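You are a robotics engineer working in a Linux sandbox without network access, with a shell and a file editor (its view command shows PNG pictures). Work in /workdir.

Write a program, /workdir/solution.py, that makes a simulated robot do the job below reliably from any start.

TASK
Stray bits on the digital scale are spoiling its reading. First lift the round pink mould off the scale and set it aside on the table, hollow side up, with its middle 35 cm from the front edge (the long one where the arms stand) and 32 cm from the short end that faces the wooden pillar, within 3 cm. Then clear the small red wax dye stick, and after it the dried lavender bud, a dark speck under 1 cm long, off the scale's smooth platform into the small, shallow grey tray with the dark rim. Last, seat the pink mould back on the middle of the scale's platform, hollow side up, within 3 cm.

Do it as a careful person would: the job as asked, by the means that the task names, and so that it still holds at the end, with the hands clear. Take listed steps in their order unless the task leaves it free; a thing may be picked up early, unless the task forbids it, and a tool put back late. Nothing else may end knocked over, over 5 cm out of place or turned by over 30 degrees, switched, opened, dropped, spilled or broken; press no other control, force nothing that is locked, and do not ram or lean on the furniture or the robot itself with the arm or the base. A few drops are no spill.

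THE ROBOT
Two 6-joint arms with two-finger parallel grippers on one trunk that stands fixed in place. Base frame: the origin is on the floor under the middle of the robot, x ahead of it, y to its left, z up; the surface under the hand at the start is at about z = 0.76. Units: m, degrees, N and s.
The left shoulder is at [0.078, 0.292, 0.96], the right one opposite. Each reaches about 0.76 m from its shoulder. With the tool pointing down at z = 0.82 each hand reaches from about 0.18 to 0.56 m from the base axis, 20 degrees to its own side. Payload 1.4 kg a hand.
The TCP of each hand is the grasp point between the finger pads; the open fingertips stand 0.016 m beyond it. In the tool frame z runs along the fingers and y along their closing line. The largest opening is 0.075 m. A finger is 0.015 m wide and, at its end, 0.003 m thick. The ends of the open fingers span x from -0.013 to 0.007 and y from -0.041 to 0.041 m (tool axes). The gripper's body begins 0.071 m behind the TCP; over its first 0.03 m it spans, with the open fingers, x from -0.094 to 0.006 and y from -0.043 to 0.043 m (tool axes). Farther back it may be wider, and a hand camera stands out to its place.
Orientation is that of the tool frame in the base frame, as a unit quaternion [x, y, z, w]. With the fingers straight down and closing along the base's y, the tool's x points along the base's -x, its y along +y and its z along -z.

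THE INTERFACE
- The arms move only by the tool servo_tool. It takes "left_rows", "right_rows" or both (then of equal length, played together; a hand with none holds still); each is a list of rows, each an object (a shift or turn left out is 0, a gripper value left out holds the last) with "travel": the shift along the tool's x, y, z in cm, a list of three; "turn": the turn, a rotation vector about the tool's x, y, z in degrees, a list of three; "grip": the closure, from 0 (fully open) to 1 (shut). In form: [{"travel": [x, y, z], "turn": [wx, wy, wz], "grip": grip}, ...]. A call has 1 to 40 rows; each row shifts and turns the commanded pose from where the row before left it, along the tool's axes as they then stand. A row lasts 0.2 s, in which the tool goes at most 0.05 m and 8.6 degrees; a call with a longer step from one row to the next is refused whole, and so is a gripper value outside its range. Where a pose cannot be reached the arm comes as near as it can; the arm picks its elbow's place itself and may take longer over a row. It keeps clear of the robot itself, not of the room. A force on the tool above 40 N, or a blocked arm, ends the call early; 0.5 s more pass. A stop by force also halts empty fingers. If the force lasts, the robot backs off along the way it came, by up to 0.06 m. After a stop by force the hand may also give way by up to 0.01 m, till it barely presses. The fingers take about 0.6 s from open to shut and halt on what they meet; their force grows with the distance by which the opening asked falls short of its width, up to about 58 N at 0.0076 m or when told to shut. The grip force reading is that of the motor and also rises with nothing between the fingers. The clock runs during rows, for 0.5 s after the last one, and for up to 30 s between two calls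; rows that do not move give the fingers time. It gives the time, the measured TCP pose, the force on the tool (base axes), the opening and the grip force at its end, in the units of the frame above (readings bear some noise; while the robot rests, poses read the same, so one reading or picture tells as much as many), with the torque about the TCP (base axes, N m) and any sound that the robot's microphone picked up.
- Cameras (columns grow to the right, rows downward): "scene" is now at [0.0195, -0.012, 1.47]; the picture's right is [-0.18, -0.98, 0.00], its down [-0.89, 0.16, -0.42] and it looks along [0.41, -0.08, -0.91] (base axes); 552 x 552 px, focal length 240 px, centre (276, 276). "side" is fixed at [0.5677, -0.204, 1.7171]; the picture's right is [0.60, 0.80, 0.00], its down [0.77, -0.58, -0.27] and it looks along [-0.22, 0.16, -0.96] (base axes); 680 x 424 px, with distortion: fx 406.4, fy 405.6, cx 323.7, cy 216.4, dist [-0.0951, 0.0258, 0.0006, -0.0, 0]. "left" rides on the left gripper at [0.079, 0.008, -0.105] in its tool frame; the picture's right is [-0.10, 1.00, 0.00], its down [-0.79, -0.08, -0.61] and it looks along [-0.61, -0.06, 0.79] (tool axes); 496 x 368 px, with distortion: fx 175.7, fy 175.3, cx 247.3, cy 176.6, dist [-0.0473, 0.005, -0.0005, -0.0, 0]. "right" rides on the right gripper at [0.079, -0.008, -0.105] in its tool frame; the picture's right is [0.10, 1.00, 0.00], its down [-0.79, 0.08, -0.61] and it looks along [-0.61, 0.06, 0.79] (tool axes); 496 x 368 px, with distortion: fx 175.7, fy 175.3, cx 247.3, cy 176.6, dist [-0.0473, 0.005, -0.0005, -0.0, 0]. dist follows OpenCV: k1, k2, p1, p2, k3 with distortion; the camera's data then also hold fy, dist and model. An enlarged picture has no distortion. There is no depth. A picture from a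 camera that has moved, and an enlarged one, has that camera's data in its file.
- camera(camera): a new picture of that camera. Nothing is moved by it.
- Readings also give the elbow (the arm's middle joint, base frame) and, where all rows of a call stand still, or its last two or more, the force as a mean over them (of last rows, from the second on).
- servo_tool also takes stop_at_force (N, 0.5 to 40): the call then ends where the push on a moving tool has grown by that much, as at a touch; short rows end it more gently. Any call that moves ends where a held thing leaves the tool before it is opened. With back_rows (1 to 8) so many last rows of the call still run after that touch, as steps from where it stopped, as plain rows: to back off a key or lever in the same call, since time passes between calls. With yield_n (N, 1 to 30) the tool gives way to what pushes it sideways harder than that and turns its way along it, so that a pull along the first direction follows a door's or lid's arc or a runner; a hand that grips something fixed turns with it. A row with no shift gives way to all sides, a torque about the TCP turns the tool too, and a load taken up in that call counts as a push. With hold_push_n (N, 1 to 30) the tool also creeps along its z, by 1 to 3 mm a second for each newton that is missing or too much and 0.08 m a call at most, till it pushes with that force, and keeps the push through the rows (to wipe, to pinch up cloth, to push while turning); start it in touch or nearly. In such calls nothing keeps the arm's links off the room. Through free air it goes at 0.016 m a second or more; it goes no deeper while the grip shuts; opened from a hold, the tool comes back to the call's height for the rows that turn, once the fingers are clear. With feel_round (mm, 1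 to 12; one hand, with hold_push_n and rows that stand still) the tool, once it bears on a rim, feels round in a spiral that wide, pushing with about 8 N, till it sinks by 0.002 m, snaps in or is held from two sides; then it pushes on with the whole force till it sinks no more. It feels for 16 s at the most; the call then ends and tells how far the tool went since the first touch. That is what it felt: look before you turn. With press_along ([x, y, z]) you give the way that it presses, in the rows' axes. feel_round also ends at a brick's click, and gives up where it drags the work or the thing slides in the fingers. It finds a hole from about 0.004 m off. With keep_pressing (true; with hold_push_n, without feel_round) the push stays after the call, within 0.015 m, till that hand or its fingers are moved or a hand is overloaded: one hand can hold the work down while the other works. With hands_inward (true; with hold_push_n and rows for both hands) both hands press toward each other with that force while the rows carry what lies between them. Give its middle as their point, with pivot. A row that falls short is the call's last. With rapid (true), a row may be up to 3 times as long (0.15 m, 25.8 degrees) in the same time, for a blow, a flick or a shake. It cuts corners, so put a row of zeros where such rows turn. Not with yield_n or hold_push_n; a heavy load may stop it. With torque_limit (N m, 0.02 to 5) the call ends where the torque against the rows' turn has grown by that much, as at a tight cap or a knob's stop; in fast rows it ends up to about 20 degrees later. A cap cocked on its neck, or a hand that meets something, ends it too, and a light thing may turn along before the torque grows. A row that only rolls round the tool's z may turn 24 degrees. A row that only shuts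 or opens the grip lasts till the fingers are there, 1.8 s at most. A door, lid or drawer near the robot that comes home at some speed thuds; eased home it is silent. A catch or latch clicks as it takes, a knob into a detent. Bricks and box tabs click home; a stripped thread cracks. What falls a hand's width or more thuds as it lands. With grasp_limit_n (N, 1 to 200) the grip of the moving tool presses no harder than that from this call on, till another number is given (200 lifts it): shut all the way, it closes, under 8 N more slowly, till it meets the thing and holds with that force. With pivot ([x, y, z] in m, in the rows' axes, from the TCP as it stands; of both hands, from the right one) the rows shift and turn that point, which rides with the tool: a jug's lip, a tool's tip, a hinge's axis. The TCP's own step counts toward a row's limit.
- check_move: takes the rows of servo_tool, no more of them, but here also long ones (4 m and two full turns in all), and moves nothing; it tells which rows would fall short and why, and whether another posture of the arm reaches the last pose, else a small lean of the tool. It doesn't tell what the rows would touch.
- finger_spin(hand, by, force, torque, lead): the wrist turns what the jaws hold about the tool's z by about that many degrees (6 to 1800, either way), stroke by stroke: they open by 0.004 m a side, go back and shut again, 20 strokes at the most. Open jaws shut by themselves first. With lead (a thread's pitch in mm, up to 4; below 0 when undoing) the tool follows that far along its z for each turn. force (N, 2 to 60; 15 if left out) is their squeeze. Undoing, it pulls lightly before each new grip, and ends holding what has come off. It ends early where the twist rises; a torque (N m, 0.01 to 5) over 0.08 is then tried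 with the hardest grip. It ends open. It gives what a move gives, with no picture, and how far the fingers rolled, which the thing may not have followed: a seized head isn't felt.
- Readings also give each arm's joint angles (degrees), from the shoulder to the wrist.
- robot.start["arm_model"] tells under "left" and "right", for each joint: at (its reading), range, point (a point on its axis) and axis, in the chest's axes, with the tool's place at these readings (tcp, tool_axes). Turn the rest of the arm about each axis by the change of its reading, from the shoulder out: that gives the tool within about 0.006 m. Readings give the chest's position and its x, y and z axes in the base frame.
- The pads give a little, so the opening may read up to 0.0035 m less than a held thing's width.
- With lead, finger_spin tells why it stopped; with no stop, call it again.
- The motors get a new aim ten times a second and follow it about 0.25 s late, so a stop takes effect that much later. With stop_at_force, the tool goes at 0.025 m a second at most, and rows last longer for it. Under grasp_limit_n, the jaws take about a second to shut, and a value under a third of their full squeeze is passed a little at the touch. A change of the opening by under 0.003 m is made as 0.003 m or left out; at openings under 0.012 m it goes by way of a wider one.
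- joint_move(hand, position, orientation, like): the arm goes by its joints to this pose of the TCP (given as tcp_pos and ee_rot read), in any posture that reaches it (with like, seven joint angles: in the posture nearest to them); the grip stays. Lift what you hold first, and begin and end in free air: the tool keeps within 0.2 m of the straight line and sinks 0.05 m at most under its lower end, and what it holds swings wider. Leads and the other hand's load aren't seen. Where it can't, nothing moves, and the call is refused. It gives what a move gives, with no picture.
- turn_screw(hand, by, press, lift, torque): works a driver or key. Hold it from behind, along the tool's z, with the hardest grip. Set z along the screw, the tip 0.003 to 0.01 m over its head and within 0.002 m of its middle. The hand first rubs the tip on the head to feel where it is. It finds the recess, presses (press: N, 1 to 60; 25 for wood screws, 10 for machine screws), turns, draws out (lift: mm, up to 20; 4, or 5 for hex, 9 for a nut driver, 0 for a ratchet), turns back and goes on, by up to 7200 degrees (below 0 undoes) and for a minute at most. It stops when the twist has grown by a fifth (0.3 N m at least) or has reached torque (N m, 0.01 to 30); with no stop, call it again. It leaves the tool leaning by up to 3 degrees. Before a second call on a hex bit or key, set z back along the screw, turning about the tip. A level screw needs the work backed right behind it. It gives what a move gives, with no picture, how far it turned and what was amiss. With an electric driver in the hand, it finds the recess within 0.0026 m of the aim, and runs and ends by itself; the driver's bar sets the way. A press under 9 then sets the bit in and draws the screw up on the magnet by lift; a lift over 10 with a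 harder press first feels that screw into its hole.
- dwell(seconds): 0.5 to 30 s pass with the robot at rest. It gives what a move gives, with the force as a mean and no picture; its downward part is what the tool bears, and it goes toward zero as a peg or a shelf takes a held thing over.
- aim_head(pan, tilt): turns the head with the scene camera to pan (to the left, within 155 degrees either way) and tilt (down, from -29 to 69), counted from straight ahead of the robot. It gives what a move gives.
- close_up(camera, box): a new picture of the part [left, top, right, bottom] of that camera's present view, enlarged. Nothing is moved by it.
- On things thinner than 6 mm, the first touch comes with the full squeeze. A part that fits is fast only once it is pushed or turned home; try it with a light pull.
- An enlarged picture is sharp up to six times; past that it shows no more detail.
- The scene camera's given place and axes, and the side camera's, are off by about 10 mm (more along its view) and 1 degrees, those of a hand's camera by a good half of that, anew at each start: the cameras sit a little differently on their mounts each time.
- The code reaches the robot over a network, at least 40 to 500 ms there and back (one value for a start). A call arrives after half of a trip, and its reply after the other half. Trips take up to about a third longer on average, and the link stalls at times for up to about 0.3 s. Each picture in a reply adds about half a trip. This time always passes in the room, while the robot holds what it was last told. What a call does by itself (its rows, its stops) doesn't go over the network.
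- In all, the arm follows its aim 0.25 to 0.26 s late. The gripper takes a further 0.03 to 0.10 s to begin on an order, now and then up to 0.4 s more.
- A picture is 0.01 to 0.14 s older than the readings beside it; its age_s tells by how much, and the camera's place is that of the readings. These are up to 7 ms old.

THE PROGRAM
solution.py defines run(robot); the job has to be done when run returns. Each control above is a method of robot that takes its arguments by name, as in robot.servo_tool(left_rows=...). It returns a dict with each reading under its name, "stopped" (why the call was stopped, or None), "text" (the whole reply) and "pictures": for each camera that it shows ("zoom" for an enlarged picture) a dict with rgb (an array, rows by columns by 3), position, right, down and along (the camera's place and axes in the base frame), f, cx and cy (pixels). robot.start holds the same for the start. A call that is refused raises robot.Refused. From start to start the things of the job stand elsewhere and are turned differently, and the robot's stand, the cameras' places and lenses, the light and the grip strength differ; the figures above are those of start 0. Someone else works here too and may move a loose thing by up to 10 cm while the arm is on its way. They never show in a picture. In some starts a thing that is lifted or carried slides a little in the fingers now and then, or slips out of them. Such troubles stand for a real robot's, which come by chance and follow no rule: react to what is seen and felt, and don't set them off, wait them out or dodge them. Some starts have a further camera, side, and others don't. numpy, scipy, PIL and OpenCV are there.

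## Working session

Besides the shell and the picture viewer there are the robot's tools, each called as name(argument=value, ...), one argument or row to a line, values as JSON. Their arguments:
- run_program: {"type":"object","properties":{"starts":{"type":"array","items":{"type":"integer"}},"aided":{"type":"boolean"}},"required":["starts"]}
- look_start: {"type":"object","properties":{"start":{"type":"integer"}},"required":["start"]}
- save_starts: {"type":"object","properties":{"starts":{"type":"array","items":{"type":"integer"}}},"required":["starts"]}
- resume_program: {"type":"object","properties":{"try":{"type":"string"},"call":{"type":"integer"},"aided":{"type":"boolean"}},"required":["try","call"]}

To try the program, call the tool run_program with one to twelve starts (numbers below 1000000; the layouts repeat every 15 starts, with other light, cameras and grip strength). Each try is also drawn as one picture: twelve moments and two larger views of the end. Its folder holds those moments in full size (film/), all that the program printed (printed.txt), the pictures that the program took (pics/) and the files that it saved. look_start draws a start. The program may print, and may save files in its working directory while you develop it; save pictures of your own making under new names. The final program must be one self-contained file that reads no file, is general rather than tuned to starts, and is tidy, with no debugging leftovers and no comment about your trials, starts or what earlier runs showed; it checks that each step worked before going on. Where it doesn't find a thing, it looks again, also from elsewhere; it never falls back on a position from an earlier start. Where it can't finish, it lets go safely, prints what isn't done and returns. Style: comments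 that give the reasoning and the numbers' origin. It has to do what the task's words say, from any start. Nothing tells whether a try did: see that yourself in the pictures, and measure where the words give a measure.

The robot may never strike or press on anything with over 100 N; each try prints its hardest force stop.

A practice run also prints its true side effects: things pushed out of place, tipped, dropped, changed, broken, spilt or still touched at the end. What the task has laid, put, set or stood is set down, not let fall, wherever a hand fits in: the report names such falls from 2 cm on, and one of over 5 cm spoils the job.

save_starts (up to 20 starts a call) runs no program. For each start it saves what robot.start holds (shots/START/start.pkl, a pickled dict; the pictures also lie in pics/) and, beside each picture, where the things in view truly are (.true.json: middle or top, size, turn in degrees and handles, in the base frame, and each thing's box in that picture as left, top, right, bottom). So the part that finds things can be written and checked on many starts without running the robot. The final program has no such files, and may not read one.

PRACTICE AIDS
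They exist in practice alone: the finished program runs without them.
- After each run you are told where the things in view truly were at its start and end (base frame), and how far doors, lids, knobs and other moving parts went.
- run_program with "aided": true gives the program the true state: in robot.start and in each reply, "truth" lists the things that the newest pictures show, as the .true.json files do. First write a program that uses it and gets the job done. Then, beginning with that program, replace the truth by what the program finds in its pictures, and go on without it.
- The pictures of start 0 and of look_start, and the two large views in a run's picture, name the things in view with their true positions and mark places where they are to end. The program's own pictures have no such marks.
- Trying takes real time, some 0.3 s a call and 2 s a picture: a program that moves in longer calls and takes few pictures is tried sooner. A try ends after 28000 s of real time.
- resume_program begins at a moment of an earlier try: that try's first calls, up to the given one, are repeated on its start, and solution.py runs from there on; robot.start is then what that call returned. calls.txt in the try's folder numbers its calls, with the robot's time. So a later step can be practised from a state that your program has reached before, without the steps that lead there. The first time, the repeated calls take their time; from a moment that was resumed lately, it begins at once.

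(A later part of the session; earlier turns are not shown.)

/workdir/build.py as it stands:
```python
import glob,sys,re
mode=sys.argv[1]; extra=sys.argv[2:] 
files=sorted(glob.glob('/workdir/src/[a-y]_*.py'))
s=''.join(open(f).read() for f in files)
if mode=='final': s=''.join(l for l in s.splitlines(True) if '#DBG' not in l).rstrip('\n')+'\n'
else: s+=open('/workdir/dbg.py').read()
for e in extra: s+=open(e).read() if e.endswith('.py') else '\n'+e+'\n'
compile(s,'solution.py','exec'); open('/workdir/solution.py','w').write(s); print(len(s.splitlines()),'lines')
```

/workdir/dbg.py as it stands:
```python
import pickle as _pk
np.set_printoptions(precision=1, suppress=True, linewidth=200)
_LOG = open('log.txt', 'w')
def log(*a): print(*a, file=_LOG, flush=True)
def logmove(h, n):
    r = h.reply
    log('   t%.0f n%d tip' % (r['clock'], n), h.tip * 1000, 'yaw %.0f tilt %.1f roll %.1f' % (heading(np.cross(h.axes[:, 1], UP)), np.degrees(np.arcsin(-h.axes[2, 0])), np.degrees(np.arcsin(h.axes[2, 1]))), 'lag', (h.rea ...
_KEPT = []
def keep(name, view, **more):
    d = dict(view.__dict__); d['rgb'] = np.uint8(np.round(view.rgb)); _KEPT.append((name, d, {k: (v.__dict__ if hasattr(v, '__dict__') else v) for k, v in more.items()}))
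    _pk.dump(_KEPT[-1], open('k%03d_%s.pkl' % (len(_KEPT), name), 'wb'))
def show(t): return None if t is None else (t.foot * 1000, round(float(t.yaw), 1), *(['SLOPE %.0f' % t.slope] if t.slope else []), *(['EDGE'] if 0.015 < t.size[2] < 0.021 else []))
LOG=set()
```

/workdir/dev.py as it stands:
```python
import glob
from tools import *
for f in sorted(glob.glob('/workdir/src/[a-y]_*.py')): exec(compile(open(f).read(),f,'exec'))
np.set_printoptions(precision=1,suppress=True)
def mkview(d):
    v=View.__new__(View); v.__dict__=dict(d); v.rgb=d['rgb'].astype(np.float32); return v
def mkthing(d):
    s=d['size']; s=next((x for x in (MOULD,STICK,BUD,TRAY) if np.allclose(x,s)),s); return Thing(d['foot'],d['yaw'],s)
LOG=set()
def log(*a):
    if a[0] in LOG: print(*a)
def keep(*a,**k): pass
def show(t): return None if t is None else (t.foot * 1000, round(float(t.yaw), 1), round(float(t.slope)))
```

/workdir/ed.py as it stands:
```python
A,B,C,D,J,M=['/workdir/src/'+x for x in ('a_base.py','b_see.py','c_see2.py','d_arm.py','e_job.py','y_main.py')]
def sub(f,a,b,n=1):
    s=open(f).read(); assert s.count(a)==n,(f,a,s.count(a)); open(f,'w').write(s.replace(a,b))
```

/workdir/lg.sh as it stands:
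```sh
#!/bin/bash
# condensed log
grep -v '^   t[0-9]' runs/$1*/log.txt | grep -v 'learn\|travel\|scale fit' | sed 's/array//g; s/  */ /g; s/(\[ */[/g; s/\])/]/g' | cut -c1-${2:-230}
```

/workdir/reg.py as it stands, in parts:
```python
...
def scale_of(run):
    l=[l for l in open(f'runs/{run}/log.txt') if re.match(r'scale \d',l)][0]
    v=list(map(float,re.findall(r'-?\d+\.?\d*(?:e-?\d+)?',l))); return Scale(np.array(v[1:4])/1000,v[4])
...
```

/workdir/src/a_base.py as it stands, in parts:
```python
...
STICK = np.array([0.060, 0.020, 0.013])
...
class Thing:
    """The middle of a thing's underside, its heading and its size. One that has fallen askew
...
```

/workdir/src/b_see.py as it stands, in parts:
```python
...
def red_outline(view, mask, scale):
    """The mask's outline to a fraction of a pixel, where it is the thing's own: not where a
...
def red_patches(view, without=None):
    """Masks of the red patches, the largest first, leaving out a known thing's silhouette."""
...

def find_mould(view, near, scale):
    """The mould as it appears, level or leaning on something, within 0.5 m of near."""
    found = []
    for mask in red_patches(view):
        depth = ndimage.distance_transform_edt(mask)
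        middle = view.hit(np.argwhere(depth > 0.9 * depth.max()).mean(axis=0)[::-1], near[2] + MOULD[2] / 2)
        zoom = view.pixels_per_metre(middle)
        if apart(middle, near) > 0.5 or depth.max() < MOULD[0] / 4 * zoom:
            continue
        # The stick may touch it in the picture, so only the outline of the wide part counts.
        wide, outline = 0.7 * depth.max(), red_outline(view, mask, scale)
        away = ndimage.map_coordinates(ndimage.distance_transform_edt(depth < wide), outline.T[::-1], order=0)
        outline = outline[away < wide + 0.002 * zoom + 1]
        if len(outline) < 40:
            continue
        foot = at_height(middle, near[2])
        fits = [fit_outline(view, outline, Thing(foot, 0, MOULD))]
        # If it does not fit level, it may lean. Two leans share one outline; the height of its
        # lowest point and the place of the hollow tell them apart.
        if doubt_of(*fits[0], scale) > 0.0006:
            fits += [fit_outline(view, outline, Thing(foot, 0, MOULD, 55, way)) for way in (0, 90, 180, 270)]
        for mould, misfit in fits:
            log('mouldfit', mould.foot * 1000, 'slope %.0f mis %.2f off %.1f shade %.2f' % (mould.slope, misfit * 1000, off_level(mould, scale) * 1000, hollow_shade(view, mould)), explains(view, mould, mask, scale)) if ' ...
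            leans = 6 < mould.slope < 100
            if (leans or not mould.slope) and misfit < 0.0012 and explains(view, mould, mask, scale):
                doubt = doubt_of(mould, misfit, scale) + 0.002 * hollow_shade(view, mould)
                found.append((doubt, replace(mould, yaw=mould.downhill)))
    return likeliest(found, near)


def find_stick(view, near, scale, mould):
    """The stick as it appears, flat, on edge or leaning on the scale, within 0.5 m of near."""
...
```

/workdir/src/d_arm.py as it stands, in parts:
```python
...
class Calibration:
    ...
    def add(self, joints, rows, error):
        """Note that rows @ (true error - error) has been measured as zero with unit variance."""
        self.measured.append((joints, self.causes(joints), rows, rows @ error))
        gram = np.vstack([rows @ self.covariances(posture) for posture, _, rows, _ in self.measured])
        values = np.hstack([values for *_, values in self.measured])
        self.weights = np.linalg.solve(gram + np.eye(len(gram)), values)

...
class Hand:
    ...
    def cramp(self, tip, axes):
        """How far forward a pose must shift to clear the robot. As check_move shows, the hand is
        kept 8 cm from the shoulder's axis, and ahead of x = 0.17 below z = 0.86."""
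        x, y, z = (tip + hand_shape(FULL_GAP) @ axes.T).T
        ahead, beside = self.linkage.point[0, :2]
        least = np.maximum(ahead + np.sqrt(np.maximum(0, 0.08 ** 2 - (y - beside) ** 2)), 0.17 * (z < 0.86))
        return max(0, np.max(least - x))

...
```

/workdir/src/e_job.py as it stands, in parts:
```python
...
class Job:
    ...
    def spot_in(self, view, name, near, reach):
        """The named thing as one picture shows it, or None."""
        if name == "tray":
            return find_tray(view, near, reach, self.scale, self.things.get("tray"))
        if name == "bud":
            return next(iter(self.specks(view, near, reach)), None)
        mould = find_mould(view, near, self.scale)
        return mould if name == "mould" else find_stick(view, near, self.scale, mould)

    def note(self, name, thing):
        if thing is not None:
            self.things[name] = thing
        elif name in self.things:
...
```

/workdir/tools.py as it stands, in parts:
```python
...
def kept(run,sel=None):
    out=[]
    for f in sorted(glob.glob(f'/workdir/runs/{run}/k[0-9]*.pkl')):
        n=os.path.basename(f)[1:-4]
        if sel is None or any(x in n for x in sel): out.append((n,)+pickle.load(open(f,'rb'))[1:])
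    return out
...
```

```bash
cd /workdir && cat f6.py && ls runs/023_start32 | head -40 && ./lg.sh 023_start32 200 | head -70
```

```text
from reg import *
import dev
dev.LOG.add('mouldfit')
run=sys.argv[1]; scale=scale_of(run)
for n,d,m in kept(run,sys.argv[2:]):
    print(n); print('  ->',show(find_mould(mkview(d),m['known']['foot'] if 'known' in m else scale.middle,scale)))
calls.txt
film
film.png
k001_wide.pkl
k002_close.pkl
k003_calib.pkl
k004_calib.pkl
k005_calib.pkl
k006_mould.pkl
k007_around.pkl
k008_mould.pkl
k009_around.pkl
k010_mould.pkl
k011_around.pkl
k012_mould.pkl
k013_wide.pkl
k014_close.pkl
k015_mould.pkl
k016_around.pkl
k017_mould.pkl
k018_around.pkl
k019_mould.pkl
k020_wide.pkl
k021_close.pkl
k022_stick.pkl
k023_around.pkl
k024_stick.pkl
k025_around.pkl
k026_tray.pkl
k027_wide.pkl
k028_close.pkl
k029_bud.pkl
k030_bud.pkl
k031_bud.pkl
k032_tray.pkl
k033_stick.pkl
k034_wide.pkl
k035_close.pkl
k036_trayz.pkl
k037_mould.pkl
scale 145 [397.8 122.3 794.2] -0.3778670312343584
SURVEY {'tray': ([475.8, -173.7, 760. ], -55.0), 'mould': ([399.1, 162.1, 801. ], 0.0), 'stick': ([424.1, 66.7, 801. ], 179.7), 'bud': ([357.5, 71.4, 801. ], 87.5)} marks 0
tips [ 5. 3. -8.9] [-0.3 -0. -0.2] 0.45
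front [-220. -0. 0.]
front [-218. -0. 0.]
front [-220. -0. 0.]
SPOT from scale [ 130. -192. -41.]
== set the mould aside
 choose mould cost 15 [522.9 -72.1 766. ] yaw 26 15
 choose mould cost 12 [397.2 159.6 807. ] yaw 54 27
 inspect mould ([396.3, 164.1, 804.3], 0.0) was ([399.1, 162.1, 801. ], 0.0)
 neighbour stick ([428. , 98.8, 801. ], 167.8) was ([424.1, 66.7, 801. ], 179.7)
 neighbour bud ([355.6, 74.5, 801. ], 89.0) was ([357.5, 71.4, 801. ], 87.5)
 choose mould cost 28 [397. 163.3 807. ] yaw 84 33
 inspect mould ([398.1, 162. , 802.9], 0.0) was ([397.2, 165.3, 801. ], 0.0)
 neighbour stick ([428.7, 97.1, 801. ], 167.2) was ([428. , 98.8, 801. ], 167.8)
 neighbour bud ([357.2, 73. , 801. ], 90.2) was ([355.6, 74.5, 801. ], 89.0)
 inspect mould ([397.7, 162.6, 800.2], 0.0) was ([398.2, 163.2, 801. ], 0.0)
 neighbour stick ([428.4, 97.1, 801. ], 167.1) was ([428.7, 97.1, 801. ], 167.2)
 neighbour bud ([357.1, 73.3, 801. ], 89.1) was ([357.2, 73. , 801. ], 90.2)
 inspect mould None was ([397.6, 161.7, 801. ], 0.0)
TROUBLE the mould is not where it was
SURVEY {'tray': ([475.8, -173.6, 760. ], -55.1), 'mould': ([399.1, 162.1, 801. ], 0.0), 'stick': ([430.6, 96.3, 801. ], 167.7), 'bud': ([357.5, 71.5, 801. ], 87.4)} marks 0
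 choose mould cost 15 [522.9 -72.1 766. ] yaw 26 15
 choose mould cost 34 [397.2 161.8 807. ] yaw 9 33
 inspect mould ([397.9, 162.7, 804.5], 0.0) was ([399.1, 162.1, 801. ], 0.0)
 neighbour stick ([430. , 96.8, 801. ], 168.1) was ([430.6, 96.3, 801. ], 167.7)
 neighbour bud ([357.6, 72.9, 801. ], 99.0) was ([357.5, 71.5, 801. ], 87.4)
 inspect mould ([397. , 163.1, 800.8], 0.0) was ([398.9, 162.7, 801. ], 0.0)
 neighbour stick ([429.7, 97.5, 801. ], 168.0) was ([430. , 96.8, 801. ], 168.1)
 neighbour bud ([357. , 73.6, 801. ], 98.6) was ([357.6, 72.9, 801. ], 99.0)
 inspect mould ([398.9, 163.9, 800.8], 0.0) was ([396.8, 163.1, 801. ], 0.0)
 choose mould cost 0 [526.2 -70.5 766. ] yaw 26 33
 route [-2.2 40.7] [-134.9 12.5] [-136.3 -167.5] [ 13.5 -198.6] [ 103.7 -169.3] [ 128.3 -192.8]
 set down True [ 0.4 0.5 -4.2]
SURVEY {'tray': ([475.8, -173.6, 760. ], -54.9), 'mould': ([530.4, -70.1, 760. ], 0.0), 'stick': ([430.6, 96.4, 801. ], 167.7), 'bud': ([357.5, 71.6, 801. ], 88.3)} marks 0
== clear the stick into the tray
 choose stick cost 27 [ 478.9 -169.3 765. ] yaw -55 0
 choose stick cost 34 [427.8 97. 803. ] yaw 348 30
 inspect stick ([431.2, 96.7, 800.5], 168.0) was ([430.6, 96.4, 801. ], 167.7)
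 neighbour bud ([358.8, 72.6, 801. ], 92.5) was ([357.5, 71.6, 801. ], 88.3)
 inspect stick ([431.1, 97.2, 799.7], 167.9) was ([430.9, 96.7, 801. ], 168.0)
 neighbour bud ([358.2, 73.3, 801. ], 94.4) was ([358.8, 72.6, 801. ], 92.5)
 choose stick cost 27 [ 481.7 -173.2 765. ] yaw -55 30
 route [ 28.8 -25.7] [-135.3 -47.6] [-106.1 -167.8] [ 83.7 -295.7]
 inspect tray ([477.8, -169.3, 760. ], -52.2) was ([475.8, -173.6, 760. ], -54.9)
 choose stick cost 27 [ 483.7 -168.7 765. ] yaw -52 30
 set down True [ 2.2 -0.1 -3.9]
SURVEY {'tray': ([474.2, -176.5, 760. ], -55.0), 'mould': ([530.5, -70.1, 760. ], 0.0), 'stick': ([482.2, -175.1, 763. ], 128.1), 'bud': ([357.5, 71.6, 801. ], 87.8)} marks 0
== clear the bud into the tray
 choose bud cost 5 [357.3 66.1 801. ] yaw 88 6
 inspect bud ([356.6, 73.3, 801. ], 88.7) was ([357.5, 71.6, 801. ], 87.8)
 inspect bud ([356.6, 74.1, 801. ], 86.0) was ([356.6, 73.3, 801. ], 88.7)
 inspect bud ([355.9, 74.3, 801. ], 82.4) was ([356.6, 74.1, 801. ], 86.0)
 bud miss [-0.1 0.6 -0.6]
 choose bud cost 72 [ 474.9 -201.9 763. ] yaw -55 3
 route [-42.6 -53.5] [-105.5 -77.9] [ -76. -168.1] [ 43.1 -318.8] [ 76.9 -324.5]
 inspect tray ([476.3, -179.6, 760. ], -54.7) was ([474.2, -176.5, 760. ], -55.0)
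 inspect stick ([483.8, -176.1, 757.6], 128.2) was ([482.2, -175.1, 763. ], 128.1)
 choose bud cost 74 [ 477.1 -204.9 763. ] yaw -55 3
 set down True [ 0.9 -0. -1.5]
SURVEY {'tray': ([470.3, -179.1, 760. ], -56.0), 'mould': ([530.5, -70.1, 760. ], 0.0), 'stick': ([479.9, -176.3, 763. ], 129.7), 'bud': ([473.7, -209.8, 763. ], 132.8)} marks 0
== seat the mould on the scale
 choose mould cost 21 [395.6 119.2 807. ] yaw 51 21
 choose mould cost 0 [526.6 -72. 766. ] yaw 26 21
 inspect mould ([530.9, -66.9, 757. ], 0.0) was ([530.5, -70.1, 760. ], 0.0)
 inspect mould ([529.3, -67.5, 758.1], 0.0) was ([529.8, -67.7, 760. ], 0.0)
 inspect mould ([529.7, -66.9, 758.2], 0.0) was ([527.9, -68.2, 760. ], 0.0)
 choose mould cost 0 [395.6 119.2 807. ] yaw 51 21
 route [ 125.5 -192.3] [-105.8 -198.1] [-135.2 -47.9] [-45.2 -48.3] [-2.7 -3.4]
```

```bash
cd /workdir && python f6.py 023_start32 k012 && cat reg.py && cat > g1.py <<'EOF'
from reg import *
import dev
dev.LOG.add('mouldfit')
run='023_start32'; scale=scale_of(run)
for n,d,m in kept(run,['k012']):
    view=mkview(d)
    img=np.clip(view.rgb,0,255).astype(np.uint8).copy()
    for mask in red_patches(view):
        o=red_outline(view,mask,scale)
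        print(mask.sum(),len(o))
        for p in o: cv2.circle(img,(int(p[0]),int(p[1])),1,(0,255,0),-1)
    cv2.imwrite('v/a.png',cv2.resize(img[...,::-1],None,fx=2,fy=2))
EOF
python g1.py
```

```text
from dev import *
import re,sys
from multiprocessing import Pool
def scale_of(run):
    l=[l for l in open(f'runs/{run}/log.txt') if re.match(r'scale \d',l)][0]
    v=list(map(float,re.findall(r'-?\d+\.?\d*(?:e-?\d+)?',l))); return Scale(np.array(v[1:4])/1000,v[4])
def go(a):
    run,n,d,m=a; scale=scale_of(run); view=mkview(d)
    near=m['known']['foot'] if 'known' in m else scale.middle
    far=Scale(np.array([5.,5,0]),0)
    out=[]
    for sc in (far,scale):
        mould=find_mould(view,near,sc); stick=find_stick(view,near,sc,mould) if 'mould' not in n else None
        out.append((mould if 'stick' not in n and 'around' not in n else None,stick))
    return run,n,[[None if t is None else np.r_[t.foot*1000,t.slope] for t in o] for o in out]
if __name__=='__main__':
    jobs=[(os.path.basename(r),*k) for p in sys.argv[1:] for r in sorted(glob.glob('runs/'+p)) for k in kept(os.path.basename(r),['wide','mould','stick','around'])]
    cv2.setNumThreads(1)
    with Pool(8) as p: res=p.map(go,jobs)
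    print(len(res))
    for run,n,(a,b) in res:
        for nm,x,y in zip(('mould','stick'),a,b):
            if (x is None)!=(y is None) or x is not None and np.abs(x-y).max()>1: print(run,n,nm,x,y)
```

View /workdir/v/a.png

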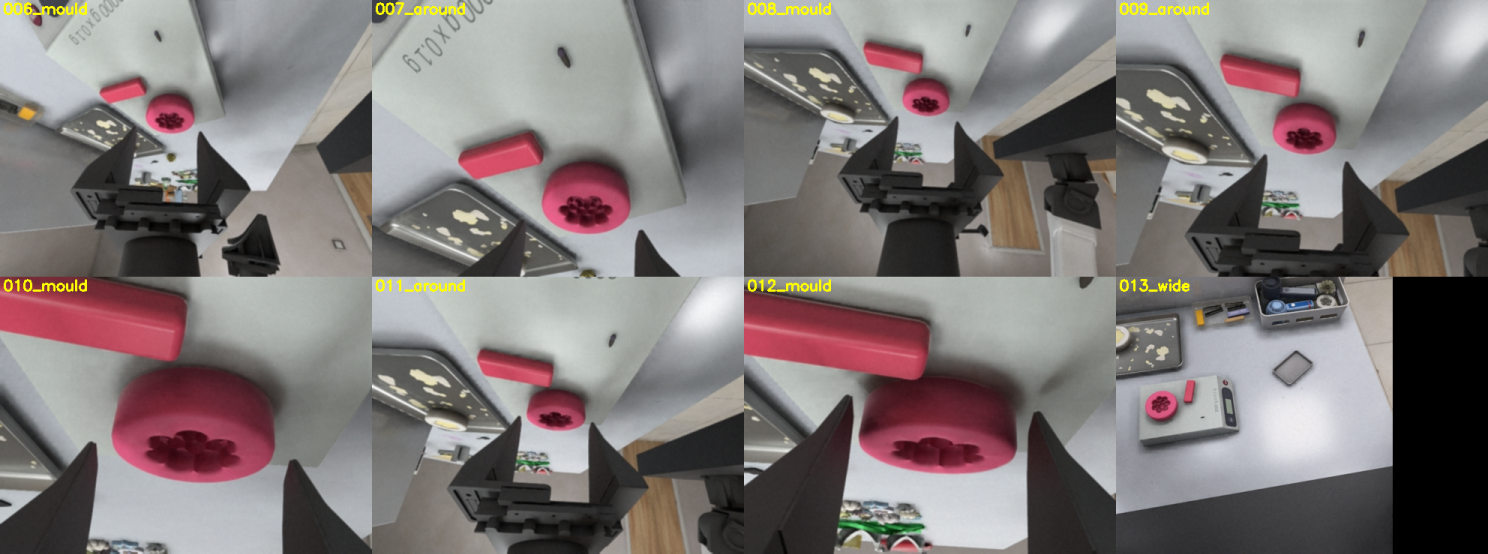

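```bash
cd /workdir && grep -n "def kept" -A10 tools.py dev.py | head -30; python f6.py 023_start32 12; sed -i "s/\['k012'\]/['12']/" g1.py; python g1.py
```

```text
tools.py:43:def kept(run,sel=None):
tools.py-44-    out=[]
tools.py-45-    for f in sorted(glob.glob(f'/workdir/runs/{run}/k[0-9]*.pkl')):
tools.py-46-        n=os.path.basename(f)[1:-4]
tools.py-47-        if sel is None or any(x in n for x in sel): out.append((n,)+pickle.load(open(f,'rb'))[1:])
tools.py-48-    return out
tools.py-49-def ksheet(run,sel=None,cols=4,scale=0.75,name='/workdir/v/a.png'):
tools.py-50-    ims=[]
tools.py-51-    for n,d,m in kept(run,sel):
tools.py-52-        i=d['rgb'].copy()
tools.py-53-        if i.shape[0]>400: i=cv2.resize(i,(369,369),interpolation=cv2.INTER_AREA)
012_mould
  -> None
42074 73
555 40
190 39
```

View /workdir/v/a.png

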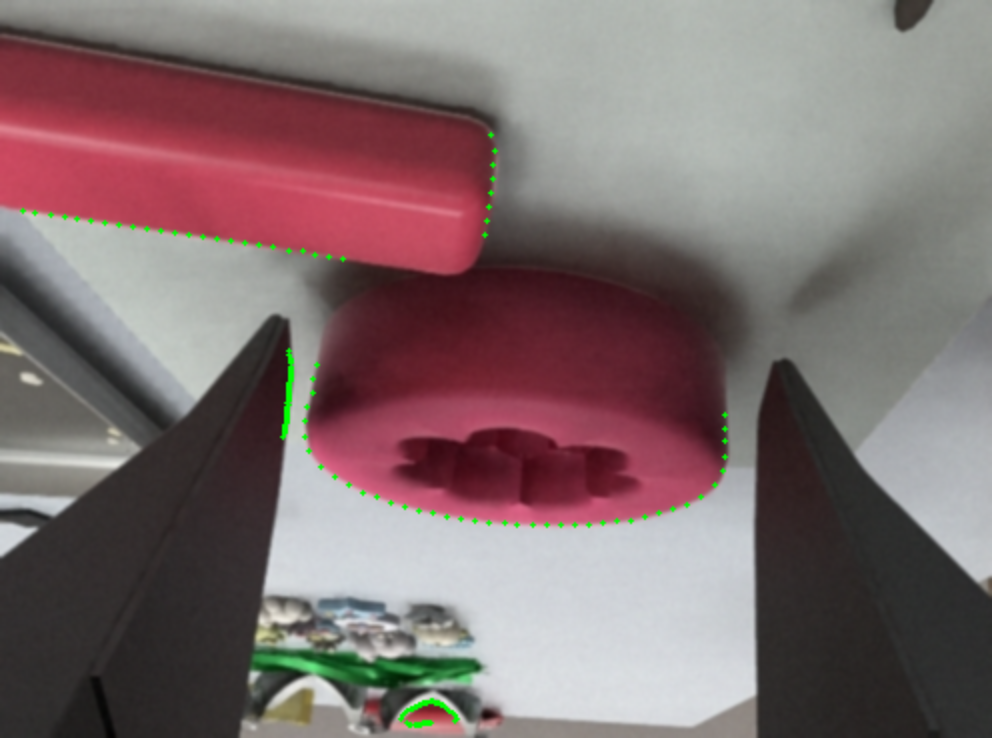

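```bash
cd /workdir && cp -r src src_v6 && cat > e1.py <<'EOF'
from ed import *
sub(B,'''def find_mould(view, near, scale):
    """The mould as it appears, level or leaning on something, within 0.5 m of near."""
    found = []
    for mask in red_patches(view):
''','''def find_mould(view, near, scale, stick=None):
    """The mould as it appears, level or leaning on something, within 0.5 m of near."""
    found = []
    for mask in red_patches(view, stick):
''')
sub(J,'''        mould = find_mould(view, near, self.scale)
        return mould if name == "mould" else find_stick(view, near, self.scale, mould)
''','''        mould = find_mould(view, near, self.scale)
        if name == "stick":
            return find_stick(view, near, self.scale, mould)
        # Seen from low down, the stick may lie in front of the mould and merge with it.
        return mould or find_mould(view, near, self.scale, self.things.get("stick"))
''')
sub(D,'''        """How far forward a pose must shift to clear the robot. As check_move shows, the hand is
        kept 8 cm from the shoulder's axis, and ahead of x = 0.17 below z = 0.86."""''','''        """How far forward a pose must shift to clear the robot. The limits are check_move's: the
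        hand is kept 8 cm from the shoulder's axis, and ahead of x = 0.17 below z = 0.86."""''')
EOF
python e1.py && python build.py dev && cat dev.py | head -20 && cat > g2.py <<'EOF'
from reg import *
import dev
dev.LOG.add('mouldfit')
run='023_start32'; scale=scale_of(run)
for n,d,m in kept(run,['012','010']):
    view=mkview(d)
    for off in ([0,0,0],[.003,0,0],[-.003,0,0],[0,.003,0],[0,-.003,0]):
        stick=Thing(np.array([.4284,.0971,.801])+off,167.1,STICK)
        print(n,off,show(find_mould(view,m['known']['foot'],scale,stick)))
EOF
python g2.py
```

```text
1802 lines
import glob
from tools import *
for f in sorted(glob.glob('/workdir/src/[a-y]_*.py')): exec(compile(open(f).read(),f,'exec'))
np.set_printoptions(precision=1,suppress=True)
def mkview(d):
    v=View.__new__(View); v.__dict__=dict(d); v.rgb=d['rgb'].astype(np.float32); return v
def mkthing(d):
    s=d['size']; s=next((x for x in (MOULD,STICK,BUD,TRAY) if np.allclose(x,s)),s); return Thing(d['foot'],d['yaw'],s)
LOG=set()
def log(*a):
    if a[0] in LOG: print(*a)
def keep(*a,**k): pass
def show(t): return None if t is None else (t.foot * 1000, round(float(t.yaw), 1), round(float(t.slope)))
mouldfit [397.6 162.7 800.1] slope 0 mis 0.22 off 0.9 shade 0.57 True
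010_mould [0, 0, 0] (array([397.6, 162.7, 800.1]), 0.0, 0)
mouldfit [397.7 162.7 800.1] slope 0 mis 0.23 off 0.9 shade 0.57 True
010_mould [0.003, 0, 0] (array([397.7, 162.7, 800.1]), 0.0, 0)
mouldfit [397.6 162.7 800.1] slope 0 mis 0.22 off 0.9 shade 0.57 True
010_mould [-0.003, 0, 0] (array([397.6, 162.7, 800.1]), 0.0, 0)
mouldfit [397.7 162.8 800.1] slope 0 mis 0.23 off 0.9 shade 0.57 True
010_mould [0, 0.003, 0] (array([397.7, 162.8, 800.1]), 0.0, 0)
mouldfit [397.7 162.7 800.1] slope 0 mis 0.23 off 0.9 shade 0.56 True
010_mould [0, -0.003, 0] (array([397.7, 162.7, 800.1]), 0.0, 0)
mouldfit [398.  164.9 800.5] slope 0 mis 0.15 off 0.5 shade 0.60 True
012_mould [0, 0, 0] (array([398. , 164.9, 800.5]), 0.0, 0)
mouldfit [398.1 165.  800.4] slope 0 mis 0.15 off 0.6 shade 0.60 True
012_mould [0.003, 0, 0] (array([398.1, 165. , 800.4]), 0.0, 0)
mouldfit [398.  165.  800.4] slope 0 mis 0.15 off 0.6 shade 0.60 True
012_mould [-0.003, 0, 0] (array([398. , 165. , 800.4]), 0.0, 0)
mouldfit [398.  165.1 800.4] slope 0 mis 0.17 off 0.6 shade 0.60 True
012_mould [0, 0.003, 0] (array([398. , 165.1, 800.4]), 0.0, 0)
mouldfit [398.  165.  800.5] slope 0 mis 0.16 off 0.5 shade 0.60 True
012_mould [0, -0.003, 0] (array([398. , 165. , 800.5]), 0.0, 0)
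```

```bash
cd /workdir && python build.py final && grep -nE "DBG|\blog\(|keep\(|show\(|open\(|pickle|truth|trial|run 0|start [0-9]" solution.py | grep -v "np.log(" ; awk 'length>110' solution.py | wc -l; python -m pyflakes solution.py 2>&1 | head; python -c "
import importlib.util as u; s=u.spec_from_file_location('s','solution.py'); m=u.module_from_spec(s); import sys; sys.modules['s']=m; s.loader.exec_module(m); print(m.run)"; md5sum solution.py
```

```text
1761 lines
0
python3.13: No module named pyflakes
<function run at 0x7fc8d3c81c60>
f6294d17a8d78e72f576f587e0850e34  solution.py
```

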